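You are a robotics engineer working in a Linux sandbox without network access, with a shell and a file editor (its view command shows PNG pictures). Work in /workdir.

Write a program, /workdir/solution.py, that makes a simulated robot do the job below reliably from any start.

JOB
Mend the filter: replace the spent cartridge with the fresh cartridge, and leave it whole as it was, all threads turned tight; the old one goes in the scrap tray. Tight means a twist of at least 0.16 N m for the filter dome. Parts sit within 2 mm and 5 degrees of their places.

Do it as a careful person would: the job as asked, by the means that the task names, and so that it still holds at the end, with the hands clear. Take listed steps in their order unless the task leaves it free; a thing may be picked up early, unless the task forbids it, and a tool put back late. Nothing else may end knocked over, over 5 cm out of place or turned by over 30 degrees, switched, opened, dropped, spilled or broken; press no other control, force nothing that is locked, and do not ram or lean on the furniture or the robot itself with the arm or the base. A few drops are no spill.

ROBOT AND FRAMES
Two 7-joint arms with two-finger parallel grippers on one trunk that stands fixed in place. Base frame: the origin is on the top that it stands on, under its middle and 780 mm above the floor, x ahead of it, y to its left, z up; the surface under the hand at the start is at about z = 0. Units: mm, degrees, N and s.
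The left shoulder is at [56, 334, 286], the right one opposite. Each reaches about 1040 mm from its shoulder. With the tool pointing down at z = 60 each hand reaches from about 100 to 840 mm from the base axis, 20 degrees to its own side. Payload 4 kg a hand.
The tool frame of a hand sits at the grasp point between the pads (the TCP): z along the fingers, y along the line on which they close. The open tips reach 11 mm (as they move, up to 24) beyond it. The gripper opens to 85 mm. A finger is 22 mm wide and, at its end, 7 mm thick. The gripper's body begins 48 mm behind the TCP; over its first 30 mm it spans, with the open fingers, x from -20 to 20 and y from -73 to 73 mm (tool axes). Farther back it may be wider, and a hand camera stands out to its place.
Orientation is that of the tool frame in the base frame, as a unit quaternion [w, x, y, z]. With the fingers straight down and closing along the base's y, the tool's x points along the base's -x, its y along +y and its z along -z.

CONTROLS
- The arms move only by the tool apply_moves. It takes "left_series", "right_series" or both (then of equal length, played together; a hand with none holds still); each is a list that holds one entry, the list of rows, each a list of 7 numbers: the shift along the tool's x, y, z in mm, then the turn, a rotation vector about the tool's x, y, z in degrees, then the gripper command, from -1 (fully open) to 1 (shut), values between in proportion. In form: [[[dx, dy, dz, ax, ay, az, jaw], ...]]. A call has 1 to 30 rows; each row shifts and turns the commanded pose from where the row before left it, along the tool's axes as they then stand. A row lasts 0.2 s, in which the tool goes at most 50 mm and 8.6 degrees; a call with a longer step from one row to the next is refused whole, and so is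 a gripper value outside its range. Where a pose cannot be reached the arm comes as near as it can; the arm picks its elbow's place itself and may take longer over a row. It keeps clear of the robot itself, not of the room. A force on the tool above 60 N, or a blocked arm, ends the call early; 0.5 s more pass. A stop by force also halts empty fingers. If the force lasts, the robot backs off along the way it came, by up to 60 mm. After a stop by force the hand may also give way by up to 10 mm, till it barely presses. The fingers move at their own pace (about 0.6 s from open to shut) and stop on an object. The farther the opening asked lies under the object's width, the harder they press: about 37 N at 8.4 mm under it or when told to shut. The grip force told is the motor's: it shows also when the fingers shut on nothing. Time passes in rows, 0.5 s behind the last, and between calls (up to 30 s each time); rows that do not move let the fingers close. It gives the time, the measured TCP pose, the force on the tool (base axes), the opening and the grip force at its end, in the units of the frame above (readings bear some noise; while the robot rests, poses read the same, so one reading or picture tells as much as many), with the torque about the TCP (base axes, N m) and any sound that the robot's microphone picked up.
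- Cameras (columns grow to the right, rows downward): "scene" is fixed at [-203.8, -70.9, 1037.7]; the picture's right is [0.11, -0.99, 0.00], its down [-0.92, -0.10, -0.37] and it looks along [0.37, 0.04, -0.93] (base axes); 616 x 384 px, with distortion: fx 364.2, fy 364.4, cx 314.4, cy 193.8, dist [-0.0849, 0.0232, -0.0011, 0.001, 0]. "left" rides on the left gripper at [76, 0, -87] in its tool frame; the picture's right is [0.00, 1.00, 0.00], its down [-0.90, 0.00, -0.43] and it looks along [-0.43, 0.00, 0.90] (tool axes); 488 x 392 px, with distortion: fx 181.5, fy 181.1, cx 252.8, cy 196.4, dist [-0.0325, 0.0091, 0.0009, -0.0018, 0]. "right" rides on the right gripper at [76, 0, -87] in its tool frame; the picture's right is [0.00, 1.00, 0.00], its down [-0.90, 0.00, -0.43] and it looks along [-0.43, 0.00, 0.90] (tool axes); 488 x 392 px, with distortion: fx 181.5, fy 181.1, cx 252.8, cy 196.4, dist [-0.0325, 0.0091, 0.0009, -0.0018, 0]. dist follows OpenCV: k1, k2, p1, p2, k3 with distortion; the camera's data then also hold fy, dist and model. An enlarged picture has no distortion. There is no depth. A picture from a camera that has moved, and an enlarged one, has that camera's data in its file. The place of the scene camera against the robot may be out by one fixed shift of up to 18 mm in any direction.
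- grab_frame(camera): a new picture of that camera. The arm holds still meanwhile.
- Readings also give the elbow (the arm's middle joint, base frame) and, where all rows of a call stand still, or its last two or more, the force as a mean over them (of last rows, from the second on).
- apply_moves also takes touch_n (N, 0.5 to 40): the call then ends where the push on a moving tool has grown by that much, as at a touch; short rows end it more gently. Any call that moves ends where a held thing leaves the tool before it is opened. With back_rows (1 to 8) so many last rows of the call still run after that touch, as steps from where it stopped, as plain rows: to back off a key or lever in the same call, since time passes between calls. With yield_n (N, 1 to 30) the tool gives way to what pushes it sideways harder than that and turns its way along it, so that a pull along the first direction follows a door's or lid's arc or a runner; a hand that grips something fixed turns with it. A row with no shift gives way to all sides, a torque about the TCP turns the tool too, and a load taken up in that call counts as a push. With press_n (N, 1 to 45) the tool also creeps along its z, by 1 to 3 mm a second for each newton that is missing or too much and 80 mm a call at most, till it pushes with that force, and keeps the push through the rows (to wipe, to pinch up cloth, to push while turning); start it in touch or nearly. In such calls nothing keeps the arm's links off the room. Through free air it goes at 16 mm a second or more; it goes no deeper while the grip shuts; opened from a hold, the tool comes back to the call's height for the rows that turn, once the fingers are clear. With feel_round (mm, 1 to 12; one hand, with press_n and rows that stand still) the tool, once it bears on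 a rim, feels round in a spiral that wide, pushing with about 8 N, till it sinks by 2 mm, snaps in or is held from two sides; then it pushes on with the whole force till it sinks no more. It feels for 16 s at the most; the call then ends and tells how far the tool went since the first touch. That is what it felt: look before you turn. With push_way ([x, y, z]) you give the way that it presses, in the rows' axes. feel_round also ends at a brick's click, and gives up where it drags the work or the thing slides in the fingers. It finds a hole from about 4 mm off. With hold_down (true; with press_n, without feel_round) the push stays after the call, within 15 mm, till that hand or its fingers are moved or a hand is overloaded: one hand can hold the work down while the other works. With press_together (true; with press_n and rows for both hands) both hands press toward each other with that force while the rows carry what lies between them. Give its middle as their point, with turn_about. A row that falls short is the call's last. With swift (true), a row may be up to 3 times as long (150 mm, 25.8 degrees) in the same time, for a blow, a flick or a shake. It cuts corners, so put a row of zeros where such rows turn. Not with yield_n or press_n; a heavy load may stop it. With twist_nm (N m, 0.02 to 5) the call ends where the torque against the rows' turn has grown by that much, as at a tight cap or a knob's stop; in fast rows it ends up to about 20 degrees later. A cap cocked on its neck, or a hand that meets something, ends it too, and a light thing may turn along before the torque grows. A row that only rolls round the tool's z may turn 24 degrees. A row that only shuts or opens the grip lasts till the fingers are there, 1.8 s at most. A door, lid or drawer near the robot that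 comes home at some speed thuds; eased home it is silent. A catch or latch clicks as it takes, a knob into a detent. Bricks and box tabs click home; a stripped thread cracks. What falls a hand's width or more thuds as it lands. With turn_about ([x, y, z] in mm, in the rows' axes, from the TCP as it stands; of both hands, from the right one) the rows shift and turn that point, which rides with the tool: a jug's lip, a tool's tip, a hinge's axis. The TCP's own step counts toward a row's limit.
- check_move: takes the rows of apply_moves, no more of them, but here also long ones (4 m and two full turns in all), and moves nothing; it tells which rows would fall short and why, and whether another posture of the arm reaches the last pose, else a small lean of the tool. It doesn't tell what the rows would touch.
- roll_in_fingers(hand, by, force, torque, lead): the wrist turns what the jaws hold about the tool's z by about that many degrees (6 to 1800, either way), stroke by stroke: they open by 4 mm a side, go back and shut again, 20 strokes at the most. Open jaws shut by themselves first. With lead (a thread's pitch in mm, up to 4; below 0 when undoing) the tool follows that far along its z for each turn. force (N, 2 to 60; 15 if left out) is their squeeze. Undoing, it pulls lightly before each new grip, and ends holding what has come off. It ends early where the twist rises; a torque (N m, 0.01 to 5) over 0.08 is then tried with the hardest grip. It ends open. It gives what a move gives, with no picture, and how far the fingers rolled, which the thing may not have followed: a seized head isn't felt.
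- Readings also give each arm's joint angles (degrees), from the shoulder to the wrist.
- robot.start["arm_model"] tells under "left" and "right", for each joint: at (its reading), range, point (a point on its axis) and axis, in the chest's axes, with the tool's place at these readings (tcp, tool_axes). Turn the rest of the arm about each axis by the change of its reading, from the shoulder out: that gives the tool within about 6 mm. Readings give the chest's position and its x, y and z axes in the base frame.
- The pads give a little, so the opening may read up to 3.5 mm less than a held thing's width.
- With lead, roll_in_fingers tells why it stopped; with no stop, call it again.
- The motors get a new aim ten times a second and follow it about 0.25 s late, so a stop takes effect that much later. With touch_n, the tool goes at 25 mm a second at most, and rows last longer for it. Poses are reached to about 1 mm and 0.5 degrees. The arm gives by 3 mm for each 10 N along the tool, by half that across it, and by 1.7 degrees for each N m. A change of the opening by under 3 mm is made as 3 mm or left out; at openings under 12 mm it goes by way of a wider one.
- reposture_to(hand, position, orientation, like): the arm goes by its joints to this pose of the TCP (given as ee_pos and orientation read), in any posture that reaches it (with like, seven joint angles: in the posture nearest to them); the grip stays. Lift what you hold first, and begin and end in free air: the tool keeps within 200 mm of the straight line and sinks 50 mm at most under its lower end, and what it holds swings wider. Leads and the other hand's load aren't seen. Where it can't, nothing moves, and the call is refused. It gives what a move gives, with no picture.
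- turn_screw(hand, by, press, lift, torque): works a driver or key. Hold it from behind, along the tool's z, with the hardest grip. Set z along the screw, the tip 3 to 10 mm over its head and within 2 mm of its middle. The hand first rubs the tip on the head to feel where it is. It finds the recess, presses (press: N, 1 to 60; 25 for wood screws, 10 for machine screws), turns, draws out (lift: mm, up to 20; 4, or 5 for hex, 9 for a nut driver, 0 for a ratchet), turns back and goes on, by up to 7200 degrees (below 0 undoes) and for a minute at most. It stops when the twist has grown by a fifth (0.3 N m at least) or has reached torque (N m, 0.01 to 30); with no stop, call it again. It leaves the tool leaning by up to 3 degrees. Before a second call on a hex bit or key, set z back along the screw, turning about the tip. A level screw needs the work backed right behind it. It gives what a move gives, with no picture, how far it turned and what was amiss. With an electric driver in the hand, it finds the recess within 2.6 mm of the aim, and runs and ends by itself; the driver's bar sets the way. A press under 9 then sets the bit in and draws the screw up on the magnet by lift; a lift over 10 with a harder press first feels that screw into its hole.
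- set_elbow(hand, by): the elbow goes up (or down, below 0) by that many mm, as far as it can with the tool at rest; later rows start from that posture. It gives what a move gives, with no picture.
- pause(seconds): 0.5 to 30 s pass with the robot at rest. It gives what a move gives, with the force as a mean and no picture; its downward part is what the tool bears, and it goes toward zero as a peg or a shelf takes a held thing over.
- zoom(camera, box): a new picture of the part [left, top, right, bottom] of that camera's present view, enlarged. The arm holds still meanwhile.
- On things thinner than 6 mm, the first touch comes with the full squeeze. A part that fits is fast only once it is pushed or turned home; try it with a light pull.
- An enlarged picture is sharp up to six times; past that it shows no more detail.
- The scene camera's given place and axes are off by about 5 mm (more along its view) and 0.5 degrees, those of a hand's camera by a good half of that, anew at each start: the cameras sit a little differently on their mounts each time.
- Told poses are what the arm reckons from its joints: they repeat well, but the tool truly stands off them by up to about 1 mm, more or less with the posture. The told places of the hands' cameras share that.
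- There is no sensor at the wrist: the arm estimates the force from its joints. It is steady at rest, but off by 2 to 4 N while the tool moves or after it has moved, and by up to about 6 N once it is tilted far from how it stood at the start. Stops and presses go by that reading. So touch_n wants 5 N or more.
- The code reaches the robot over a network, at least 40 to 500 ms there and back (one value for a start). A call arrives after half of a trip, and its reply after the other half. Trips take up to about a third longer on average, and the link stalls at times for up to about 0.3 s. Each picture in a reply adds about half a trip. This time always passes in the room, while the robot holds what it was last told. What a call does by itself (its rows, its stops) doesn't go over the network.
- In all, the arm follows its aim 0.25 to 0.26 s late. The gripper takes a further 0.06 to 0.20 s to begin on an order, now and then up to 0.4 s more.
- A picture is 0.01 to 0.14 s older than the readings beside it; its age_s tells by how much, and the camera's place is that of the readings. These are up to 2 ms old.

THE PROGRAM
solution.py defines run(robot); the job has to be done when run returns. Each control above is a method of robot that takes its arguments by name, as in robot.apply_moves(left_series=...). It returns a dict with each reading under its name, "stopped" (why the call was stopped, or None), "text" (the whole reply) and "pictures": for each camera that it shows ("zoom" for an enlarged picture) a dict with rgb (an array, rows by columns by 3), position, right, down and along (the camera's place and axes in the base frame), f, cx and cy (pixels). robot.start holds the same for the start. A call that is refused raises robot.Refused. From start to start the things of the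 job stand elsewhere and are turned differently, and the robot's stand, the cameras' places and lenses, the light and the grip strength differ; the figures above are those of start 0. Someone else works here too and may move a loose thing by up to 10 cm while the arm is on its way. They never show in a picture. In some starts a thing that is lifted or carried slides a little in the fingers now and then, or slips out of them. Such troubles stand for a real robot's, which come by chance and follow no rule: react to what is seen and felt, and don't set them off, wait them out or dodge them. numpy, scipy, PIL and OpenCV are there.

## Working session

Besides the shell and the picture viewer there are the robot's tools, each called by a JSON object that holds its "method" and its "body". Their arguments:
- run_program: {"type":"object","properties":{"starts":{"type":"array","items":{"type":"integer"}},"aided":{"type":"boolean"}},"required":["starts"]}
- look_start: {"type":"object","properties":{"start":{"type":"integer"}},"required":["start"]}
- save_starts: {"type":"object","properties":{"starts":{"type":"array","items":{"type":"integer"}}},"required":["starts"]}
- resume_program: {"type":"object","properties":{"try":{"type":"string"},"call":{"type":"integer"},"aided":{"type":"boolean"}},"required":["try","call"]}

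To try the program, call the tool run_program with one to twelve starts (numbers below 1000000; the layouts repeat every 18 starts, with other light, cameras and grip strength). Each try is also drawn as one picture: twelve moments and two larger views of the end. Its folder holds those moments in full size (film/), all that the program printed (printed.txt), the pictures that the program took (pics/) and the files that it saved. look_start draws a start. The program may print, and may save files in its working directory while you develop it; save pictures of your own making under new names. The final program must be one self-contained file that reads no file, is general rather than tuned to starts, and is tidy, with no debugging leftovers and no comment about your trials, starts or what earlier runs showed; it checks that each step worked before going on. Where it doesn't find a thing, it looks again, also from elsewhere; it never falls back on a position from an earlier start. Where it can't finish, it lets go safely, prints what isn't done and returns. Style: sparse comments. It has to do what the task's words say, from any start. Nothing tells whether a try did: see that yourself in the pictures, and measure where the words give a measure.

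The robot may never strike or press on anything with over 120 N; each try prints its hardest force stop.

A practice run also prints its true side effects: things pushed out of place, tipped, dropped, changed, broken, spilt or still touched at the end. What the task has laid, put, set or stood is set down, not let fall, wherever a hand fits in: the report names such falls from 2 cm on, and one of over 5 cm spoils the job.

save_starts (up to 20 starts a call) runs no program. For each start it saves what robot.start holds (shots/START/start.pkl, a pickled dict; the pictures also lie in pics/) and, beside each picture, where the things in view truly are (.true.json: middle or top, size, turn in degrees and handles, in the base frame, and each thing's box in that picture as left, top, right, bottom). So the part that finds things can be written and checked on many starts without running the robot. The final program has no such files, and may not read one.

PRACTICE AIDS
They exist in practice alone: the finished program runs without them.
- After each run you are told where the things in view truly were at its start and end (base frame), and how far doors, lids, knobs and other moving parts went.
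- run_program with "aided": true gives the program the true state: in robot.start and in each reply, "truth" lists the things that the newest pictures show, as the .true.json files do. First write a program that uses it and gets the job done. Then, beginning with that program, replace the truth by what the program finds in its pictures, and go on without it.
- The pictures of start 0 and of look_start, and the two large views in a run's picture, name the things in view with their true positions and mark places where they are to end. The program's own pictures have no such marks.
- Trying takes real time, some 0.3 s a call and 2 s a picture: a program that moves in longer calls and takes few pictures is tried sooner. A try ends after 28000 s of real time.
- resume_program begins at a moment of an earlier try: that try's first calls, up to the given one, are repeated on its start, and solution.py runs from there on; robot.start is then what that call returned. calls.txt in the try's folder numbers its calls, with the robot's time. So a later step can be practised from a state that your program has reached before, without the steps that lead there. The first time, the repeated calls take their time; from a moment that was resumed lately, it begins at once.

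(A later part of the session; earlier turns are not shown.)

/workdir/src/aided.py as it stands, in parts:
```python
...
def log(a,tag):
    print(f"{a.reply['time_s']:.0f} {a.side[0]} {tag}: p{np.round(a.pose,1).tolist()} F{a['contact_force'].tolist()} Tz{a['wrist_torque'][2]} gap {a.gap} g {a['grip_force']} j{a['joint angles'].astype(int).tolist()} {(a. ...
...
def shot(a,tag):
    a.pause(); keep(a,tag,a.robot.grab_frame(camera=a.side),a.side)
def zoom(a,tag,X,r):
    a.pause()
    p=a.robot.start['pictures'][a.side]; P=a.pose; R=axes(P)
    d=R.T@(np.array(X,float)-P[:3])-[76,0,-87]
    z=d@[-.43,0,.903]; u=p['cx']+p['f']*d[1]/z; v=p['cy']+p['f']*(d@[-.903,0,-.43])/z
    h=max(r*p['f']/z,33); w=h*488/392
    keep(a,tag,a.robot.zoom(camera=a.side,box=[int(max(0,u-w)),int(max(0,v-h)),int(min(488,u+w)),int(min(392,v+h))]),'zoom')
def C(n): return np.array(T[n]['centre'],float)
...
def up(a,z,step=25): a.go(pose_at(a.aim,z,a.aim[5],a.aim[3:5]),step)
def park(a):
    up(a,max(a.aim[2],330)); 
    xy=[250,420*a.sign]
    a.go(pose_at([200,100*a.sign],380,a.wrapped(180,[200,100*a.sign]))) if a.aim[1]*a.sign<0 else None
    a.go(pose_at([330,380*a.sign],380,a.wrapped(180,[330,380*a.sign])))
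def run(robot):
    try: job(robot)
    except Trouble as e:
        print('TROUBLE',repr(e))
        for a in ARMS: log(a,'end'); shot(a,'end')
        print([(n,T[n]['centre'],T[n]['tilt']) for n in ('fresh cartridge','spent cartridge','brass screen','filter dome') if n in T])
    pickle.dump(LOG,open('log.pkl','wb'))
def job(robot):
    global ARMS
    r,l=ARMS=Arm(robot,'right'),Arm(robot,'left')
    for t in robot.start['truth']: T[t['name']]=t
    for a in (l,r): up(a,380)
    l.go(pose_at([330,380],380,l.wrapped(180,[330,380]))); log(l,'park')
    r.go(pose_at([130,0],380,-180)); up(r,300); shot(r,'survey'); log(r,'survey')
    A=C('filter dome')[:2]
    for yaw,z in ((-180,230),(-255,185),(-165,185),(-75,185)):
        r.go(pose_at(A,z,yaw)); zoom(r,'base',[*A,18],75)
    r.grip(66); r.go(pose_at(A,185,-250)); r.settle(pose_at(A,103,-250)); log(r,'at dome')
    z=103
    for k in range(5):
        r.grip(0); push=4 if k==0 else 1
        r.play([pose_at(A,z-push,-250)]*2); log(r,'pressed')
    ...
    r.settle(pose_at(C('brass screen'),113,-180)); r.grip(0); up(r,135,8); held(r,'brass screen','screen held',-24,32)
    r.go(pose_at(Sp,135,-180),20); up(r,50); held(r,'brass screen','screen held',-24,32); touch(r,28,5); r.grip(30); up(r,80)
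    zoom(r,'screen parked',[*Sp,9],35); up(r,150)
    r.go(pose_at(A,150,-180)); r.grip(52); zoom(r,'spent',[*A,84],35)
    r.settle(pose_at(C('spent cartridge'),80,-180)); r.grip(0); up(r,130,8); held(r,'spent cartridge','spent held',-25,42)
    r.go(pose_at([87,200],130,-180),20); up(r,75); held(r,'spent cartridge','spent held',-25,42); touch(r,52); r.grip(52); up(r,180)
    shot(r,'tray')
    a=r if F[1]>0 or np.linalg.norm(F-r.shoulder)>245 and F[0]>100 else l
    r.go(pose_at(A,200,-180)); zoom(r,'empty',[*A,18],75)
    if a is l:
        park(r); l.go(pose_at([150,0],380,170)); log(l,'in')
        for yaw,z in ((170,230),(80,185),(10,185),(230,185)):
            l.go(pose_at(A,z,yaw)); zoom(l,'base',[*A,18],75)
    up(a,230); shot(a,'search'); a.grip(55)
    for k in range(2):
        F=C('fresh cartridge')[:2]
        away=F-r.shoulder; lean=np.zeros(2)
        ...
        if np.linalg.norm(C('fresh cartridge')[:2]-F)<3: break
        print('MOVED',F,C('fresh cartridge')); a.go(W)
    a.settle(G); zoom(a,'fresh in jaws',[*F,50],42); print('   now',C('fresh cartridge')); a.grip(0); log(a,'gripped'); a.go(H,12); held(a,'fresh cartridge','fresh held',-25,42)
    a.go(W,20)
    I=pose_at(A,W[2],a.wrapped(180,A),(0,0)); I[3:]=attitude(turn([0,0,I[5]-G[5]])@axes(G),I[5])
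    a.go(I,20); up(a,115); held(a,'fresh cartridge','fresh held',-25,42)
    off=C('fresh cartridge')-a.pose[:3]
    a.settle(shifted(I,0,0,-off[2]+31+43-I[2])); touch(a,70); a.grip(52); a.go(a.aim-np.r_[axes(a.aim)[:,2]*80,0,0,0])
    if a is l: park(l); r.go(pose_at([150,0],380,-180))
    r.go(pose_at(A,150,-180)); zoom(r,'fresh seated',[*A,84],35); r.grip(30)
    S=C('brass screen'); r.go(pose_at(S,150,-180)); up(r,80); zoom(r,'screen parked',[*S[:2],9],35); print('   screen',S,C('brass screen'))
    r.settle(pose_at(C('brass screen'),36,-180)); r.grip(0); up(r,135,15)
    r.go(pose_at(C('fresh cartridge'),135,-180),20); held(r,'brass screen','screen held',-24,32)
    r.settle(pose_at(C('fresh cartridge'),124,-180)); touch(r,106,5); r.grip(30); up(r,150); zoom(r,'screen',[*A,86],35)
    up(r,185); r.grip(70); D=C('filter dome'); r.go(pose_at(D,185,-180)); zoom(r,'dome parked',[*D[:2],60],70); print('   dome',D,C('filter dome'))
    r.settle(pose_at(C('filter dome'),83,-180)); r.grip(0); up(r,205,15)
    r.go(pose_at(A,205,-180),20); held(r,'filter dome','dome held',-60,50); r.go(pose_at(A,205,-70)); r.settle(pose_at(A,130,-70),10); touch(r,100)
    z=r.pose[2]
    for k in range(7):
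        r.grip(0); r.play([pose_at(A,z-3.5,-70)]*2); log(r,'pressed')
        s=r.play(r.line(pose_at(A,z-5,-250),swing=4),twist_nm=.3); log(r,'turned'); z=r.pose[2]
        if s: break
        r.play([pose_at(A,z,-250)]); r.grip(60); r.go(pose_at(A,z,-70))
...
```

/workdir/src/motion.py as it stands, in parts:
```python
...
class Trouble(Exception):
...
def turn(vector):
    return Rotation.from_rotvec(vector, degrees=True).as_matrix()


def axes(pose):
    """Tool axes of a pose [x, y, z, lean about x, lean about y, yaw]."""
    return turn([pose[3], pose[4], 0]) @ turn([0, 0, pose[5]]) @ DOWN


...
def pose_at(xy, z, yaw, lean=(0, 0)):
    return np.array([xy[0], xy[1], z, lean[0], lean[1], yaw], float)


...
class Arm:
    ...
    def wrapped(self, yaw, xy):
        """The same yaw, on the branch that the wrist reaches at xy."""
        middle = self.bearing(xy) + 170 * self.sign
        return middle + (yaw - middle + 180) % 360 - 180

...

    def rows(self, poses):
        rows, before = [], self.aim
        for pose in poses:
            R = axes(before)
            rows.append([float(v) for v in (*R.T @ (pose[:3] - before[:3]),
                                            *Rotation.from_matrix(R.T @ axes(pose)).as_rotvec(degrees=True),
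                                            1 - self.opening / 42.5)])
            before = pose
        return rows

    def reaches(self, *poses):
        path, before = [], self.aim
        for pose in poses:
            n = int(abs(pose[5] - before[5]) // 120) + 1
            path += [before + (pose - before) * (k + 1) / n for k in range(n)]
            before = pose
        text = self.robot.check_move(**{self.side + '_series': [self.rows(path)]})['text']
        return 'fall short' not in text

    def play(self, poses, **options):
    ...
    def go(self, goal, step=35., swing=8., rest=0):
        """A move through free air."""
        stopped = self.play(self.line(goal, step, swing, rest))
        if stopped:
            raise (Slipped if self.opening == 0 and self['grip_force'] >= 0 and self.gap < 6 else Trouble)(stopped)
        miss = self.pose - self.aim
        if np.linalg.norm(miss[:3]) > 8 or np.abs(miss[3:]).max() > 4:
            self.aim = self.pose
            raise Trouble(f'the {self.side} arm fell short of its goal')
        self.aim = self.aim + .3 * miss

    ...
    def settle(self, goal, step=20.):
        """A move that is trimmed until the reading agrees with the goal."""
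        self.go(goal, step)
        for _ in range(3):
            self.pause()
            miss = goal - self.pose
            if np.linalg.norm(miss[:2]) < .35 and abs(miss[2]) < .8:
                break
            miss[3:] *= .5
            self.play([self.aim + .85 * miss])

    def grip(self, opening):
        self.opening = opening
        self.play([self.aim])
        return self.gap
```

{"method": "run_program", "body": {"starts": [2,3], "aided": true}}

```text
start 2: the program ran to its end; ended at 496 s after 270 calls; force stops 0; side effects: none; picture: runs/014_start2/film.png
truly, at the start (base frame, mm): fresh cartridge middle [0.0, -254.0, 31.0], turned -170.0 degrees; filter dome middle [117.0, -5.0, 79.0], turned -90.0 degrees; filter scrap top [87.0, 200.0, 4.0], turned -90.0 degrees; cleaner plug middle [648.0, -350.0, 150.0], turned -90.0 degrees; filter leaflet middle [357.0, -245.0, 115.0], turned -90.0 degrees; cleaner cord middle [616.0, -377.0, 36.0]; cleaner lid middle [498.0, -500.0, 124.0], turned to -0.0 degrees (shut 0.0, open 95.0); measuring jug middle [560.0, 220.0, 73.0], turned 78.0 degrees; funnel middle [555.0, 10.0, 63.0], turned -65.0 degrees; ultrasonic cleaner middle [490.0, -500.0, 61.0], turned -90.0 degrees; rinsing bowl middle [320.0, 220.0, 40.0], turned -90.0 degrees; kitchen scale middle [335.0, 15.0, 9.0], turned -86.0 degrees; cleaner power button middle [402.0, -525.0, 59.0], slid to -0.0 (shut 0.0, open 2.0); kitchen scale tare button middle [253.0, -46.0, 19.0], slid to -0.0 (shut 0.0, open 2.0); tarry glass downstem middle [238.0, -404.0, 8.0], turned -97.0 degrees; wide tarry glass bowl middle [300.0, -490.0, 27.0], turned -90.0 degrees
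truly, at the end (base frame, mm): fresh cartridge middle [115.0, -4.0, 53.0], turned 59.0 degrees; brass screen middle [150.0, -114.0, 12.0], turned -95.0 degrees; filter dome middle [116.0, -5.0, 79.0], turned 88.0 degrees; spent cartridge middle [87.0, 200.0, 35.0], turned -90.0 degrees; filter scrap top [87.0, 200.0, 4.0], turned -90.0 degrees; filter base middle [117.0, 6.0, 19.0], turned -93.0 degrees; kitchen scale tare button middle [253.0, -46.0, 19.0], slid to -0.0 (shut 0.0, open 2.0); cartridge stand middle [97.0, -175.0, 9.0], turned -90.0 degrees; scrap tray middle [87.0, 200.0, 14.0], turned -90.0 degrees; kitchen scale middle [335.0, 15.0, 9.0], turned -86.0 degrees; rinsing bowl middle [320.0, 220.0, 40.0], turned -90.0 degrees; filter leaflet middle [357.0, -245.0, 115.0], turned -90.0 degrees; measuring jug middle [560.0, 220.0, 73.0], turned 78.0 degrees
truly, parts that move: cleaner lid turns from 0 (shut) to 95 (open) degrees: -0 at the start, -0 to -0 on the way, -0 at the end; cleaner power button slides from 0 (shut) to 2 (open) mm: -0 at the start, -0 to -0 on the way, -0 at the end; kitchen scale tare button slides from 0 (shut) to 2 (open) mm: -0 at the start, -0 to -0 on the way, -0 at the end; top desk drawer unit drawer slides from 0 (shut) to 405 (open) mm: 0 at the start, 0 to 0 on the way, 0 at the end
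commanded pose now lies on the row's line, as far along as t 
   screen [196. -20.  12.] [ 161. -109.   12.]
    screen held brass screen [  34.6 -108.9 -122.7] 0
354 r touch: p[115.4, -4.6, 107.8, 0.2, 0.0, -179.7] F[0.7, -0.7, 0.6] Tz-0.03 gap 0.0 g 27.0 j[52, 26, -36, 123, 25, 37, -106] stopped in row 7 (right hand): the force on the tool changed by as much as was asked; the commanded pose now lies on the row's line, as far along as t 
   dome [191.  71.  59.] [191.  71.  59.]
    dome held filter dome [ -0.8   0.3 -23.6] 0
392 r touch: p[116.7, -5.1, 108.8, -0.3, 0.0, -70.0] F[3.8, -2.1, -0.5] Tz0.18 gap 48.8 g 36.9 j[38, 35, -59, 122, 43, 46, -14] stopped in row 10 (right hand): the force on the tool changed by as much as was asked; the commanded pose now lies on the row's line, as far along as  
394 r pressed: p[116.7, -5.1, 108.8, -0.3, 0.0, -70.0] F[3.3, -3.9, 7.5] Tz0.18 gap 48.8 g 36.6 j[38, 35, -59, 122, 43, 46, -14]  
404 r turned: p[116.8, -6.0, 107.5, 0.1, -0.1, -249.6] F[1.8, -3.7, 5.3] Tz0.12 gap 48.8 g 36.5 j[72, 21, -9, 124, 6, 34, -155]  
415 r pressed: p[116.6, -5.6, 109.3, -0.0, -0.3, -70.0] F[1.8, -2.7, 11.3] Tz-0.06 gap 48.8 g 37.1 j[38, 34, -57, 123, 42, 45, -13]  
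428 r turned: p[116.4, -4.5, 107.8, 0.1, 0.1, -249.9] F[0.9, -0.9, 6.8] Tz0.09 gap 48.8 g 36.9 j[73, 21, -7, 124, 4, 34, -154]  
439 r pressed: p[117.1, -4.9, 110.6, 0.1, -0.2, -70.0] F[0.8, -2.4, 14.0] Tz0.0 gap 48.8 g 36.9 j[39, 33, -56, 123, 41, 45, -12]  
450 r turned: p[117.7, -6.8, 109.0, -0.2, -0.1, -249.8] F[1.6, -5.2, 10.8] Tz-0.12 gap 48.8 g 36.0 j[74, 21, -6, 124, 4, 34, -154]  
460 r pressed: p[116.7, -4.7, 112.7, -0.3, 0.0, -69.6] F[3.3, -3.8, 13.5] Tz-0.11 gap 48.8 g 36.3 j[39, 32, -56, 122, 39, 45, -10]  
474 r turned: p[116.6, -3.9, 111.3, 0.2, 0.0, -249.1] F[1.5, -0.9, 7.9] Tz0.25 gap 48.3 g 35.2 j[76, 21, -4, 124, 2, 34, -151]  
485 r pressed: p[116.9, -4.9, 115.1, -0.1, 0.1, -69.9] F[-0.1, -2.7, 10.2] Tz-0.13 gap 48.3 g 36.6 j[41, 30, -52, 122, 35, 43, -7]  
486 r turned: p[117.2, -4.8, 115.0, -0.0, -0.3, -73.8] F[3.6, -0.7, 0.3] Tz-0.15 gap 48.3 g 35.7 j[42, 30, -51, 122, 35, 43, -10] stopped in row 3 (right hand): the torque grew by the amount asked; the commanded pose is now the measured one 
488 r tight: p[116.8, -4.7, 114.9, -0.0, -0.3, -74.7] F[3.8, -2.6, 10.2] Tz0.32 gap 48.3 g 36.0 j[42, 30, -50, 122, 34, 43, -11]  
491 r tight: p[115.9, -4.0, 115.0, -0.1, -0.1, -76.6] F[1.6, -3.4, 10.3] Tz0.36 gap 48.3 g 36.5 j[43, 29, -50, 122, 34, 42, -12]

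start 3: the program ran to its end; ended at 191 s after 118 calls; force stops 0; side effects: none; picture: runs/014_start3/film.png
truly, at the start (base frame, mm): fresh cartridge middle [30.0, -85.0, 31.0], turned 151.0 degrees; filter dome middle [117.0, -5.0, 79.0], turned -90.0 degrees; filter scrap top [87.0, 200.0, 4.0], turned -90.0 degrees; filter leaflet middle [357.0, -245.0, 115.0], turned -90.0 degrees; rinsing bowl middle [320.0, 220.0, 40.0], turned -90.0 degrees; measuring jug middle [560.0, 220.0, 73.0], turned 78.0 degrees; cleaner plug middle [648.0, -350.0, 150.0], turned -90.0 degrees; funnel middle [555.0, 10.0, 63.0], turned -65.0 degrees; kitchen scale middle [335.0, 15.0, 9.0], turned -86.0 degrees; kitchen scale tare button middle [253.0, -46.0, 19.0], slid to -0.0 (shut 0.0, open 2.0); cleaner cord middle [616.0, -377.0, 36.0]; cleaner lid middle [498.0, -500.0, 124.0], turned to -0.0 degrees (shut 0.0, open 95.0); scrap tray middle [87.0, 200.0, 14.0], turned -90.0 degrees
truly, at the end (base frame, mm): fresh cartridge middle [30.0, -85.0, 31.0], turned 151.0 degrees; brass screen middle [196.0, -20.0, 12.0], turned -89.0 degrees; filter dome middle [190.0, 70.0, 59.0], turned -19.0 degrees; spent cartridge middle [88.0, 202.0, 35.0], turned -89.0 degrees; filter scrap top [87.0, 200.0, 4.0], turned -90.0 degrees; scrap tray middle [87.0, 200.0, 14.0], turned -90.0 degrees; filter base middle [116.0, 6.0, 19.0], turned -89.0 degrees; rinsing bowl middle [320.0, 220.0, 40.0], turned -90.0 degrees; kitchen scale tare button middle [253.0, -46.0, 19.0], slid to -0.0 (shut 0.0, open 2.0); kitchen scale middle [335.0, 15.0, 9.0], turned -86.0 degrees; cartridge stand middle [97.0, -175.0, 9.0], turned -90.0 degrees; measuring jug middle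 [560.0, 220.0, 73.0], turned 78.0 degrees
truly, parts that move: kitchen scale tare button slides from 0 (shut) to 2 (open) mm: -0 at the start, -0 to -0 on the way, -0 at the end; cleaner lid turns from 0 (shut) to 95 (open) degrees: -0 at the start, -0 to -0 on the way, -0 at the end
-250.0] F[1.7, 2.7, 3.9] Tz-0.02 gap 49.2 g 36.3 j[70, 22, -12, 124, 8, 34, -158]  
90 r undone: p[117.5, -4.8, 107.5, -0.2, -0.0, -70.0] F[1.0, 0.6, 4.7] Tz-0.14 gap 49.2 g 37.0 j[36, 38, -63, 122, 47, 49, -18]  
100 r pressed: p[117.5, -4.8, 107.8, -0.0, 0.2, -250.0] F[1.3, 1.8, 5.5] Tz0.02 gap 49.2 g 35.8 j[68, 22, -13, 123, 9, 34, -159]  
105 r undone: p[117.2, -4.6, 109.5, 0.1, 0.2, -69.9] F[-4.5, 1.9, 2.9] Tz0.04 gap 49.2 g 36.2 j[35, 37, -63, 123, 46, 48, -18]  
115 r pressed: p[117.0, -5.2, 110.1, -0.1, 0.1, -250.3] F[-0.4, -0.1, 5.3] Tz-0.14 gap 49.2 g 36.5 j[69, 22, -13, 123, 8, 35, -159]  
120 r undone: p[117.1, -4.9, 110.5, 0.1, -0.1, -70.0] F[-0.9, -0.3, 0.9] Tz-0.08 gap 49.2 g 36.0 j[35, 37, -63, 122, 46, 48, -18]  
123 r lifted: p[116.8, -5.1, 122.2, 0.1, -0.1, -70.0] F[-1.3, 0.6, -1.1] Tz-0.15 gap 49.2 g 36.4 j[34, 36, -65, 122, 44, 50, -17]  
    dome held filter dome [  0.2  -0.6 -24.7] 0
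    dome held filter dome [ -0.9   0.1 -24.9] 0
136 r touch: p[190.6, 70.3, 83.7, -0.1, -0.1, -179.8] F[1.7, 1.4, 1.3] Tz0.06 gap 48.8 g 36.1 j[49, 37, -32, 108, 28, 42, -98] stopped in row 9 (right hand): the force on the tool changed by as much as was asked; the commanded pose now lies on the row's line, as far along as t 
    screen held brass screen [  0.7   0.2 -23.9] 0
    screen held brass screen [  0.1   0.4 -24.2] 0
162 r touch: p[195.5, -19.9, 36.3, -0.0, -0.1, -180.3] F[0.3, 0.5, 2.7] Tz-0.05 gap 12.8 g 36.9 j[48, 35, -23, 126, 34, 24, -100] stopped in row 8 (right hand): the force on the tool changed by as much as was asked; the commanded pose now lies on the row's line, as far along as t 
    spent held spent cartridge [  0.8   0.1 -27.4] 0
    spent held spent cartridge [  0.3  -0.1 -27.1] 1
186 r touch: p[87.6, 201.1, 61.9, 0.1, 0.0, -179.8] F[-1.5, 0.2, 3.0] Tz-0.06 gap 31.6 g 36.5 j[70, 49, -29, 86, 28, 51, -108] stopped in row 8 (right hand): the force on the tool changed by as much as was asked; the commanded pose now lies on the row's line, as far along as t 
TROUBLE Trouble('the right arm fell short of its goal')
188 r end: p[87.6, 200.7, 137.9, 0.2, 0.0, -179.8] F[-1.4, 1.1, 0.9] Tz-0.1 gap 52.0 g 0.0 j[69, 43, -31, 82, 24, 61, -105]  
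8 l end: p[329.9, 379.2, 380.4, -0.1, -0.1, 180.2] F[0.9, -1.2, 2.2] Tz0.03 gap 85.2 g 0.1 j[-95, -15, -63, 96, -14, 90, 33]  
[('fresh cartridge', [30.0, -85.0, 31.0], 0), ('spent cartridge', [88.0, 202.0, 35.0], 0), ('brass screen', [196.0, -20.0, 12.0], 0), ('filter dome', [190.0, 70.0, 59.0], 0)]
```

```bash
cd /workdir; cut -c1-185 runs/014_start2/printed.txt | head -40;  head -6 runs/014_start3/printed.txt | cut -c1-185; tail -6 runs/014_start3/calls.txt | cut -c1-200
```

```text
9 l park: p[329.4, 379.9, 379.3, -0.1, -0.2, 180.5] F[-1.8, 1.9, -0.4] Tz-0.01 gap 85.1 g 0.1 j[-9, -5, 1, 98, 0, 87, 10]  
18 r survey: p[129.5, 0.1, 299.5, 0.1, -0.1, -179.7] F[1.4, -1.5, 0.8] Tz0.01 gap 85.1 g 0.1 j[43, 7, -38, 101, 5, 72, -83]  
51 r at dome: p[116.4, -5.5, 102.9, 0.0, -0.0, -249.8] F[2.3, -2.6, 2.2] Tz-0.06 gap 66.0 g 0.1 j[67, 23, -15, 124, 11, 33, -161]  
54 r pressed: p[116.9, -5.1, 103.2, 0.0, -0.2, -250.0] F[1.5, -4.8, 13.1] Tz-0.17 gap 49.2 g 36.9 j[69, 22, -13, 124, 9, 33, -160]  
65 r undone: p[117.0, -4.9, 104.7, 0.1, 0.1, -70.0] F[0.1, -1.6, 17.0] Tz-0.27 gap 49.2 g 36.8 j[35, 38, -63, 123, 48, 48, -19]  
75 r pressed: p[117.0, -5.0, 102.8, -0.0, 0.2, -249.9] F[-1.4, -2.9, 1.8] Tz-0.03 gap 49.2 g 36.2 j[70, 22, -12, 124, 8, 33, -158]  
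81 r undone: p[117.0, -4.9, 104.3, 0.1, -0.1, -70.0] F[1.8, -1.7, 1.9] Tz-0.13 gap 49.2 g 37.0 j[36, 38, -63, 123, 47, 48, -19]  
92 r pressed: p[116.9, -4.9, 105.5, 0.0, -0.2, -249.9] F[1.3, -0.4, 2.7] Tz0.01 gap 49.2 g 36.9 j[69, 22, -13, 124, 9, 33, -159]  
97 r undone: p[117.4, -5.4, 107.1, -0.1, 0.2, -70.0] F[1.7, -0.1, 1.0] Tz-0.2 gap 49.2 g 36.8 j[35, 38, -63, 123, 47, 49, -19]  
108 r pressed: p[117.1, -5.2, 108.6, 0.2, 0.0, -250.0] F[1.4, -2.9, 6.1] Tz-0.02 gap 49.2 g 36.2 j[69, 22, -13, 124, 8, 34, -158]  
113 r undone: p[117.5, -5.2, 109.9, -0.2, -0.0, -70.0] F[1.6, -2.5, 3.9] Tz-0.21 gap 49.2 g 36.3 j[35, 37, -64, 122, 46, 49, -18]  
124 r pressed: p[117.6, -5.0, 109.8, -0.2, -0.0, -249.9] F[2.7, -1.5, 3.2] Tz-0.22 gap 49.2 g 36.9 j[68, 22, -15, 123, 9, 35, -159]  
129 r undone: p[117.2, -4.7, 110.9, -0.3, 0.0, -69.8] F[0.6, 0.5, -1.6] Tz0.04 gap 49.2 g 37.1 j[35, 38, -64, 122, 46, 49, -18]  
132 r lifted: p[116.9, -5.3, 121.7, -0.2, 0.1, -69.9] F[2.2, 0.4, -0.3] Tz-0.06 gap 49.2 g 36.8 j[34, 36, -65, 121, 44, 51, -16]  
    dome held filter dome [  0.2   0.3 -24.1] 0
    dome held filter dome [  0.6  -0.4 -24.3] 0
148 r touch: p[190.5, 70.7, 83.6, 0.0, -0.1, -179.9] F[2.3, -2.9, 1.0] Tz0.08 gap 49.2 g 36.7 j[49, 37, -33, 108, 29, 42, -99] stopped in row 9 (right hand): the force on the tool chang
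    screen held brass screen [  0.4   0.2 -24.2] 0
    screen held brass screen [  0.3   0.5 -24.1] 0
173 r touch: p[195.0, -19.7, 35.9, 0.1, -0.0, -180.3] F[1.2, -2.2, 1.2] Tz0.07 gap 12.9 g 37.0 j[47, 36, -25, 126, 36, 25, -102] stopped in row 8 (right hand): the force on the tool cha
    spent held spent cartridge [  0.3  -0.1 -27.5] 0
    spent held spent cartridge [  0.1   0.5 -27.3] 0
206 r touch: p[86.9, 200.3, 62.5, 0.0, -0.0, -180.0] F[1.6, -1.5, 1.7] Tz0.16 gap 31.5 g 36.8 j[68, 49, -32, 86, 30, 52, -110] stopped in row 7 (right hand): the force on the tool chang
224 l in: p[148.9, -0.6, 379.1, 0.3, -0.0, 170.1] F[0.0, -0.5, -2.7] Tz0.06 gap 85.1 g 0.1 j[25, 9, -57, 87, 7, 87, -73]  
reach [   0.         -254.           56.          -11.77324148   -9.29466433
  -51.70983681] True
260 l hover: p[-9.6, -241.9, 114.0, -12.0, -9.5, -51.9] F[-0.3, 1.2, -0.8] Tz0.13 gap 55.2 g 0.0 j[69, 64, -74, 85, 78, 80, 80]  
   now [   0. -254.   31.]
272 l gripped: p[0.1, -254.1, 56.2, -11.8, -9.3, -51.6] F[-0.1, 0.8, 1.0] Tz0.12 gap 29.9 g 36.8 j[69, 69, -70, 85, 82, 75, 79]  
    fresh held fresh cartridge [  0.3   0.1 -24.8] 0
    fresh held fresh cartridge [ -0.5  -0.2 -25. ] 1
300 l touch: p[116.9, -4.7, 78.3, 0.2, 15.2, 180.0] F[-0.2, -1.1, 1.2] Tz0.12 gap 29.9 g 36.9 j[37, 38, -43, 119, 17, 36, -89] stopped in row 10 (left hand): the force on the tool chang
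   screen [196. -20.  12.] [ 161. -109.   12.]
    screen held brass screen [  34.6 -108.9 -122.7] 0
354 r touch: p[115.4, -4.6, 107.8, 0.2, 0.0, -179.7] F[0.7, -0.7, 0.6] Tz-0.03 gap 0.0 g 27.0 j[52, 26, -36, 123, 25, 37, -106] stopped in row 7 (right hand): the force on the tool chan
   dome [191.  71.  59.] [191.  71.  59.]
    dome held filter dome [ -0.8   0.3 -23.6] 0
392 r touch: p[116.7, -5.1, 108.8, -0.3, 0.0, -70.0] F[3.8, -2.1, -0.5] Tz0.18 gap 48.8 g 36.9 j[38, 35, -59, 122, 43, 46, -14] stopped in row 10 (right hand): the force on the tool cha
394 r pressed: p[116.7, -5.1, 108.8, -0.3, 0.0, -70.0] F[3.3, -3.9, 7.5] Tz0.18 gap 48.8 g 36.6 j[38, 35, -59, 122, 43, 46, -14]  
404 r turned: p[116.8, -6.0, 107.5, 0.1, -0.1, -249.6] F[1.8, -3.7, 5.3] Tz0.12 gap 48.8 g 36.5 j[72, 21, -9, 124, 6, 34, -155]  
8 l park: p[329.9, 379.2, 380.4, -0.1, -0.1, 180.2] F[0.9, -1.2, 2.2] Tz0.03 gap 85.2 g 0.1 j[-95, -15, -63, 96, -14, 90, 33]  
16 r survey: p[129.6, -0.7, 300.6, 0.1, -0.1, -179.7] F[-1.0, 0.5, 1.4] Tz-0.08 gap 85.2 g 0.0 j[42, 7, -39, 101, 5, 72, -83]  
46 r at dome: p[116.1, -4.8, 103.8, 0.1, 0.1, -250.0] F[-1.3, 0.2, 1.5] Tz0.01 gap 66.0 g 0.0 j[68, 22, -14, 124, 10, 33, -160]  
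49 r pressed: p[117.5, -4.4, 104.1, 0.1, 0.1, -250.2] F[-0.3, -2.9, 15.0] Tz0.0 gap 49.2 g 37.0 j[68, 23, -14, 124, 10, 33, -160]  
59 r undone: p[117.6, -5.6, 105.6, -0.1, -0.1, -70.3] F[2.2, -2.5, 18.1] Tz-0.05 gap 49.2 g 36.6 j[35, 38, -63, 123, 48, 49, -20]  
69 r pressed: p[117.4, -4.6, 103.0, 0.1, 0.1, -250.2] F[-0.3, -1.0, 1.8] Tz-0.11 gap 49.2 g 36.7 j[68, 23, -14, 124, 10, 33, -160]  
113 187.0 s apply_moves
114 188.4 s apply_moves
115 189.5 s pause
116 189.6 s grab_frame
117 190.8 s pause
118 190.9 s grab_frame
```

```bash
cd /workdir; python3 - <<'E'
s=open('src/motion.py').read()
a=s.index('    def rows(self'); b=s.index('    def reaches')
s=s[:a]+'''    def rows(self, poses):
        """Rows in steps of 0.1, with each remainder carried on to the next."""
        rows, p, R = [], self.aim[:3], axes(self.aim)
        for pose in poses:
            shift = np.round(R.T @ (pose[:3] - p), 1)
            twist = np.round(Rotation.from_matrix(R.T @ axes(pose)).as_rotvec(degrees=True), 1)
            p, R = p + R @ shift, R @ turn(twist)
            rows.append([float(v) for v in (*shift, *twist, 1 - self.opening / 42.5)])
        return rows

'''+s[b:]
s=s.replace('''            self.play([self.aim + .85 * miss])
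''','''            self.play([self.aim + .85 * miss])
        self.aim = goal.copy()
''')
s=s.replace("raise Trouble(f'the {self.side} arm fell short of its goal')","raise Trouble(f'the {self.side} arm fell short of its goal'+self.reply['text'][-400:])")
s=s.replace("self.aim = self.aim + .3 * miss","self.aim = self.aim + .25 * miss")
open('src/motion.py','w').write(s)
s=open('src/aided.py').read()
s=s.replace("LOG=[]","LOG=[]\nOUT=open('log.txt','w')\ndef print(*a): OUT.write(' '.join(str(x) for x in a)+'\\n'); OUT.flush()")
a=s.index('def park(a)'); b=s.index('def run(')
s=s[:a]+'''def elbow(a):
    a.reply=a.robot.set_elbow(hand=a.side,by=200); a.aim=a.pose; log(a,'elbow')
def park(a):
    up(a,max(a.aim[2],380))
    if a.aim[0]<250: a.go(pose_at([250,100*a.sign],380,a.wrapped(180,[250,100*a.sign])))
    a.go(pose_at([450,470*a.sign],400,a.wrapped(180,[450,470*a.sign]))); elbow(a)
def chase(a,n,z,tag,zc,r,yaw=-180):
    for k in range(3):
        P=C(n); a.go(pose_at(P,max(a.aim[2],z+70),yaw)); up(a,z); zoom(a,tag,[*P[:2],zc],r)
        if np.linalg.norm(C(n)-P)<3: return
        print('MOVED',n,P,C(n)); up(a,230); shot(a,'search')
'''+s[b:]
s=s.replace("l.go(pose_at([330,380],380,l.wrapped(180,[330,380]))); log(l,'park')","park(l)")
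s=s.replace("r.go(pose_at([130,0],380,-180)); up(r,300);","r.go(pose_at([130,0],380,-180)); up(r,300); elbow(r);")
s=s.replace("S=C('brass screen'); r.go(pose_at(S,150,-180)); up(r,80); zoom(r,'screen parked',[*S[:2],9],35); print('   screen',S,C('brass screen'))","chase(r,'brass screen',80,'screen parked',9,35)")
s=s.replace("D=C('filter dome'); r.go(pose_at(D,185,-180)); zoom(r,'dome parked',[*D[:2],60],70); print('   dome',D,C('filter dome'))","chase(r,'filter dome',185,'dome parked',60,70)")
s=s.replace("r.settle(pose_at(C('brass screen'),36,-180)); r.grip(0);","r.settle(pose_at(C('brass screen'),36,-180)); r.grip(0); log(r,'gripped');")
s=s.replace("r.go(pose_at([150,0],380,-180))\n","r.go(pose_at([150,0],380,-180)); elbow(r)\n")
s=s.replace("r.go(pose_at(A,200,-180)); zoom(r,'empty'","r.go(pose_at(A,200,-180)); elbow(r); zoom(r,'empty'")
open('src/aided.py','w').write(s)
E
cat src/motion.py src/aided.py > solution.py
```

```text
(no output)
```

{"method": "run_program", "body": {"starts": [3,4,6,8,15,17], "aided": true}}

```text
start 3: the program ran to its end; ended at 426 s after 257 calls; force stops 0; side effects: none; picture: runs/015_start3/film.png
truly, at the start (base frame, mm): fresh cartridge middle [30.0, -85.0, 31.0], turned 151.0 degrees; filter dome middle [117.0, -5.0, 79.0], turned -90.0 degrees; filter scrap top [87.0, 200.0, 4.0], turned -90.0 degrees; filter leaflet middle [357.0, -245.0, 115.0], turned -90.0 degrees; rinsing bowl middle [320.0, 220.0, 40.0], turned -90.0 degrees; measuring jug middle [560.0, 220.0, 73.0], turned 78.0 degrees; cleaner plug middle [648.0, -350.0, 150.0], turned -90.0 degrees; funnel middle [555.0, 10.0, 63.0], turned -65.0 degrees; kitchen scale middle [335.0, 15.0, 9.0], turned -86.0 degrees; kitchen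 scale tare button middle [253.0, -46.0, 19.0], slid to -0.0 (shut 0.0, open 2.0); cleaner cord middle [616.0, -377.0, 36.0]; cleaner lid middle [498.0, -500.0, 124.0], turned to -0.0 degrees (shut 0.0, open 95.0); scrap tray middle [87.0, 200.0, 14.0], turned -90.0 degrees
truly, at the end (base frame, mm): fresh cartridge middle [116.0, -5.0, 53.0], turned -120.0 degrees; brass screen middle [116.0, -5.0, 89.0], turned -92.0 degrees; filter dome middle [116.0, -5.0, 79.0], turned 91.0 degrees; spent cartridge middle [87.0, 200.0, 35.0], turned -90.0 degrees; filter scrap top [87.0, 200.0, 4.0], turned -90.0 degrees; filter base middle [116.0, 6.0, 19.0], turned -91.0 degrees; kitchen scale tare button middle [253.0, -46.0, 19.0], slid to -0.0 (shut 0.0, open 2.0); cartridge stand middle [97.0, -175.0, 9.0], turned -90.0 degrees; scrap tray middle [87.0, 200.0, 14.0], turned -90.0 degrees; kitchen scale middle [335.0, 15.0, 9.0], turned -86.0 degrees; rinsing bowl middle [320.0, 220.0, 40.0], turned -90.0 degrees; filter leaflet middle [357.0, -245.0, 115.0], turned -90.0 degrees; measuring jug middle [560.0, 220.0, 73.0], turned 78.0 degrees
truly, parts that move: kitchen scale tare button slides from 0 (shut) to 2 (open) mm: -0 at the start, -0 to -0 on the way, -0 at the end; cleaner lid turns from 0 (shut) to 95 (open) degrees: -0 at the start, -0 to -0 on the way, -0 at the end; cleaner power button slides from 0 (shut) to 2 (open) mm: -0 at the start, -0 to -0 on the way, -0 at the end

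start 4: the program ran to its end; ended at 426 s after 268 calls; force stops 0; side effects: none; picture: runs/015_start4/film.png
truly, at the start (base frame, mm): fresh cartridge middle [167.0, -206.0, 31.0], turned 134.0 degrees; filter dome middle [117.0, -5.0, 79.0], turned -90.0 degrees; filter scrap top [87.0, 200.0, 4.0], turned -90.0 degrees; cleaner plug middle [648.0, -350.0, 150.0], turned -90.0 degrees; filter leaflet middle [357.0, -245.0, 115.0], turned -90.0 degrees; measuring jug middle [560.0, 220.0, 73.0], turned 78.0 degrees; rinsing bowl middle [320.0, 220.0, 40.0], turned -90.0 degrees; cleaner cord middle [616.0, -377.0, 36.0]; cleaner lid middle [498.0, -500.0, 124.0], turned to -0.0 degrees (shut 0.0, open 95.0); ultrasonic cleaner middle [490.0, -500.0, 61.0], turned -90.0 degrees; funnel middle [555.0, 10.0, 63.0], turned -65.0 degrees; kitchen scale middle [335.0, 15.0, 9.0], turned -86.0 degrees; cleaner power button middle [402.0, -525.0, 59.0], slid to -0.0 (shut 0.0, open 2.0); kitchen scale tare button middle [253.0, -46.0, 19.0], slid to -0.0 (shut 0.0, open 2.0); tarry glass downstem middle [238.0, -404.0, 8.0], turned -97.0 degrees; wide tarry glass bowl middle [300.0, -490.0, 27.0], turned -90.0 degrees
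truly, at the end (base frame, mm): fresh cartridge middle [116.0, -3.0, 53.0], turned 132.0 degrees; brass screen middle [201.0, -108.0, 12.0], turned -81.0 degrees; filter dome middle [117.0, -3.0, 79.0], turned 94.0 degrees; spent cartridge middle [87.0, 202.0, 35.0], turned -89.0 degrees; filter scrap top [87.0, 200.0, 4.0], turned -90.0 degrees; filter base middle [117.0, 8.0, 19.0], turned -91.0 degrees; kitchen scale tare button middle [253.0, -46.0, 19.0], slid to -0.0 (shut 0.0, open 2.0); cartridge stand middle [97.0, -175.0, 9.0], turned -90.0 degrees; scrap tray middle [87.0, 200.0, 14.0], turned -90.0 degrees; kitchen scale middle [335.0, 15.0, 9.0], turned -86.0 degrees; rinsing bowl middle [320.0, 220.0, 40.0], turned -90.0 degrees; filter leaflet middle [357.0, -245.0, 115.0], turned -90.0 degrees; measuring jug middle [560.0, 220.0, 73.0], turned 78.0 degrees
truly, parts that move: cleaner lid turns from 0 (shut) to 95 (open) degrees: -0 at the start, -0 to -0 on the way, -0 at the end; cleaner power button slides from 0 (shut) to 2 (open) mm: -0 at the start, -0 to -0 on the way, -0 at the end; kitchen scale tare button slides from 0 (shut) to 2 (open) mm: -0 at the start, -0 to -0 on the way, -0 at the end; glass cleaner bottle trigger turns from 0 (shut) to 20 (open) degrees: -0 at the start, -0 to -0 on the way, -0 at the end

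start 6: the program ran to its end; ended at 376 s after 244 calls; force stops 0; side effects: none; picture: runs/015_start6/film.png
truly, at the start (base frame, mm): fresh cartridge middle [181.0, 148.0, 31.0], turned -157.0 degrees; filter dome middle [117.0, -5.0, 79.0], turned -90.0 degrees; filter scrap top [87.0, 200.0, 4.0], turned -90.0 degrees; kitchen scale middle [335.0, 15.0, 9.0], turned -86.0 degrees; kitchen scale tare button middle [253.0, -46.0, 19.0], slid to -0.0 (shut 0.0, open 2.0); funnel middle [555.0, 10.0, 63.0], turned -65.0 degrees; filter leaflet middle [357.0, -245.0, 115.0], turned -90.0 degrees; rinsing bowl middle [320.0, 220.0, 40.0], turned -90.0 degrees; measuring jug middle [560.0, 220.0, 73.0], turned 78.0 degrees; filter base middle [117.0, 6.0, 19.0], turned -90.0 degrees
truly, at the end (base frame, mm): filter dome middle [117.0, -5.0, 79.0], turned 100.0 degrees; spent cartridge middle [87.0, 200.0, 35.0], turned -90.0 degrees; filter scrap top [87.0, 200.0, 4.0], turned -90.0 degrees; filter base middle [116.0, 6.0, 19.0], turned -90.0 degrees; kitchen scale tare button middle [253.0, -46.0, 19.0], slid to -0.0 (shut 0.0, open 2.0); cartridge stand middle [97.0, -175.0, 9.0], turned -90.0 degrees; scrap tray middle [87.0, 200.0, 14.0], turned -90.0 degrees; kitchen scale middle [335.0, 15.0, 9.0], turned -86.0 degrees; rinsing bowl middle [320.0, 220.0, 40.0], turned -90.0 degrees; filter leaflet middle [357.0, -245.0, 115.0], turned -90.0 degrees; measuring jug middle [560.0, 220.0, 73.0], turned 78.0 degrees
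truly, parts that move: kitchen scale tare button slides from 0 (shut) to 2 (open) mm: -0 at the start, -0 to -0 on the way, -0 at the end

start 8: the program ran to its end; ended at 490 s after 278 calls; force stops 0; side effects: none; picture: runs/015_start8/film.png
truly, at the start (base frame, mm): fresh cartridge middle [120.0, -260.0, 31.0], turned 79.0 degrees; filter dome middle [117.0, -5.0, 79.0], turned -90.0 degrees; filter scrap top [87.0, 200.0, 4.0], turned -90.0 degrees; cleaner plug middle [648.0, -350.0, 150.0], turned -90.0 degrees; measuring jug middle [560.0, 220.0, 73.0], turned 78.0 degrees; filter leaflet middle [357.0, -245.0, 115.0], turned -90.0 degrees; rinsing bowl middle [320.0, 220.0, 40.0], turned -90.0 degrees; funnel middle [555.0, 10.0, 63.0], turned -65.0 degrees; cleaner lid middle [498.0, -500.0, 124.0], turned to -0.0 degrees (shut 0.0, open 95.0); kitchen scale middle [335.0, 15.0, 9.0], turned -86.0 degrees; cleaner cord middle [616.0, -377.0, 36.0]; ultrasonic cleaner middle [490.0, -500.0, 61.0], turned -90.0 degrees; kitchen scale tare button middle [253.0, -46.0, 19.0], slid to -0.0 (shut 0.0, open 2.0); cleaner power button middle [402.0, -525.0, 59.0], slid to -0.0 (shut 0.0, open 2.0); wide tarry glass bowl middle [300.0, -490.0, 27.0], turned -90.0 degrees; tarry glass downstem middle [238.0, -404.0, 8.0], turned -97.0 degrees
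truly, at the end (base frame, mm): fresh cartridge middle [117.0, -6.0, 53.0], turned 25.0 degrees; filter dome middle [117.0, -5.0, 79.0], turned 88.0 degrees; spent cartridge middle [88.0, 200.0, 35.0], turned -90.0 degrees; filter scrap top [87.0, 200.0, 4.0], turned -90.0 degrees; filter base middle [118.0, 6.0, 19.0], turned -93.0 degrees; kitchen scale tare button middle [253.0, -46.0, 19.0], slid to -0.0 (shut 0.0, open 2.0); cartridge stand middle [97.0, -175.0, 9.0], turned -90.0 degrees; scrap tray middle [87.0, 200.0, 14.0], turned -90.0 degrees; kitchen scale middle [335.0, 15.0, 9.0], turned -86.0 degrees; rinsing bowl middle [320.0, 220.0, 40.0], turned -90.0 degrees; filter leaflet middle [357.0, -245.0, 115.0], turned -90.0 degrees; measuring jug middle [560.0, 220.0, 73.0], turned 78.0 degrees
truly, parts that move: cleaner lid turns from 0 (shut) to 95 (open) degrees: -0 at the start, -0 to -0 on the way, -0 at the end; kitchen scale tare button slides from 0 (shut) to 2 (open) mm: -0 at the start, -0 to -0 on the way, -0 at the end; cleaner power button slides from 0 (shut) to 2 (open) mm: -0 at the start, -0 to -0 on the way, -0 at the end

start 15: the program ran to its end; ended at 435 s after 260 calls; force stops 0; side effects: none; picture: runs/015_start15/film.png
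truly, at the start (base frame, mm): fresh cartridge middle [-4.0, -247.0, 31.0], turned 170.0 degrees; filter dome middle [117.0, -5.0, 79.0], turned -90.0 degrees; filter scrap top [87.0, 200.0, 4.0], turned -90.0 degrees; cleaner plug middle [648.0, -350.0, 150.0], turned -90.0 degrees; filter leaflet middle [357.0, -245.0, 115.0], turned -90.0 degrees; cleaner lid middle [498.0, -500.0, 124.0], turned to -0.0 degrees (shut 0.0, open 95.0); cleaner cord middle [616.0, -377.0, 36.0]; rinsing bowl middle [320.0, 220.0, 40.0], turned -90.0 degrees; kitchen scale middle [335.0, 15.0, 9.0], turned -86.0 degrees; measuring jug middle [560.0, 220.0, 73.0], turned 78.0 degrees; ultrasonic cleaner middle [490.0, -500.0, 61.0], turned -90.0 degrees; cleaner power button middle [402.0, -525.0, 59.0], slid to -0.0 (shut 0.0, open 2.0); funnel middle [555.0, 10.0, 63.0], turned -65.0 degrees; kitchen scale tare button middle [253.0, -46.0, 19.0], slid to -0.0 (shut 0.0, open 2.0); wide tarry glass bowl middle [300.0, -490.0, 27.0], turned -90.0 degrees; tarry glass downstem middle [238.0, -404.0, 8.0], turned -97.0 degrees
truly, at the end (base frame, mm): fresh cartridge middle [117.0, -5.0, 53.0], turned 42.0 degrees; filter dome middle [117.0, -6.0, 79.0], turned 90.0 degrees; spent cartridge middle [87.0, 201.0, 35.0], turned -89.0 degrees; filter scrap top [87.0, 200.0, 4.0], turned -90.0 degrees; filter base middle [117.0, 5.0, 19.0], turned -89.0 degrees; kitchen scale tare button middle [253.0, -46.0, 19.0], slid to -0.0 (shut 0.0, open 2.0); cartridge stand middle [97.0, -175.0, 9.0], turned -90.0 degrees; scrap tray middle [87.0, 200.0, 14.0], turned -90.0 degrees; kitchen scale middle [335.0, 15.0, 9.0], turned -86.0 degrees; rinsing bowl middle [320.0, 220.0, 40.0],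 turned -90.0 degrees; filter leaflet middle [357.0, -245.0, 115.0], turned -90.0 degrees; measuring jug middle [560.0, 220.0, 73.0], turned 78.0 degrees
truly, parts that move: cleaner lid turns from 0 (shut) to 95 (open) degrees: -0 at the start, -0 to -0 on the way, -0 at the end; cleaner power button slides from 0 (shut) to 2 (open) mm: -0 at the start, -0 to -0 on the way, -0 at the end; kitchen scale tare button slides from 0 (shut) to 2 (open) mm: -0 at the start, -0 to -0 on the way, -0 at the end; glass cleaner bottle trigger turns from 0 (shut) to 20 (open) degrees: -0 at the start, -0 to -0 on the way, -0 at the end

start 17: the program crashed; ended at 134 s after 66 calls; force stops 0; side effects: filter dome is still touched; picture: runs/015_start17/film.png
truly, at the start (base frame, mm): fresh cartridge middle [187.0, -33.0, 31.0], turned -179.0 degrees; filter dome middle [117.0, -5.0, 79.0], turned -90.0 degrees; filter scrap top [87.0, 200.0, 4.0], turned -90.0 degrees; measuring jug middle [560.0, 220.0, 73.0], turned 78.0 degrees; filter leaflet middle [357.0, -245.0, 115.0], turned -90.0 degrees; kitchen scale middle [335.0, 15.0, 9.0], turned -86.0 degrees; kitchen scale tare button middle [253.0, -46.0, 19.0], slid to -0.0 (shut 0.0, open 2.0); rinsing bowl middle [320.0, 220.0, 40.0], turned -90.0 degrees; funnel middle [555.0, 10.0, 63.0], turned -65.0 degrees; filter base middle [117.0, 6.0, 19.0], turned -90.0 degrees; cleaner plug middle [648.0, -350.0, 150.0], turned -90.0 degrees; cartridge stand middle [97.0, -175.0, 9.0], turned -90.0 degrees
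truly, at the end (base frame, mm): fresh cartridge middle [187.0, -33.0, 31.0], turned -179.0 degrees; brass screen middle [117.0, -5.0, 89.0], turned -90.0 degrees; filter dome middle [117.0, -5.0, 181.0], turned 90.0 degrees; spent cartridge middle [117.0, -5.0, 53.0], turned -90.0 degrees; filter scrap top [87.0, 200.0, 4.0], turned -90.0 degrees; filter base middle [117.0, 6.0, 19.0], turned -90.0 degrees; kitchen scale tare button middle [253.0, -46.0, 19.0], slid to -0.0 (shut 0.0, open 2.0); cartridge stand middle [97.0, -175.0, 9.0], turned -90.0 degrees; scrap tray middle [87.0, 200.0, 14.0], turned -90.0 degrees; kitchen scale middle [335.0, 15.0, 9.0], turned -86.0 degrees; rinsing bowl middle [320.0, 220.0, 40.0], turned -90.0 degrees; filter leaflet middle [357.0, -245.0, 115.0], turned -90.0 degrees; measuring jug middle [560.0, 220.0, 73.0], turned 78.0 degrees
truly, parts that move: kitchen scale tare button slides from 0 (shut) to 2 (open) mm: -0 at the start, -0 to -0 on the way, -0 at the end
Traceback (most recent call last):
  File "solution.py", line 185, in run
    try: job(robot)
         ~~~^^^^^^^
  File "solution.py", line 215, in job
    Dp,Sp=spots[0],spots[1]
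                   ~~~~~^^^
IndexError: list index out of range
```

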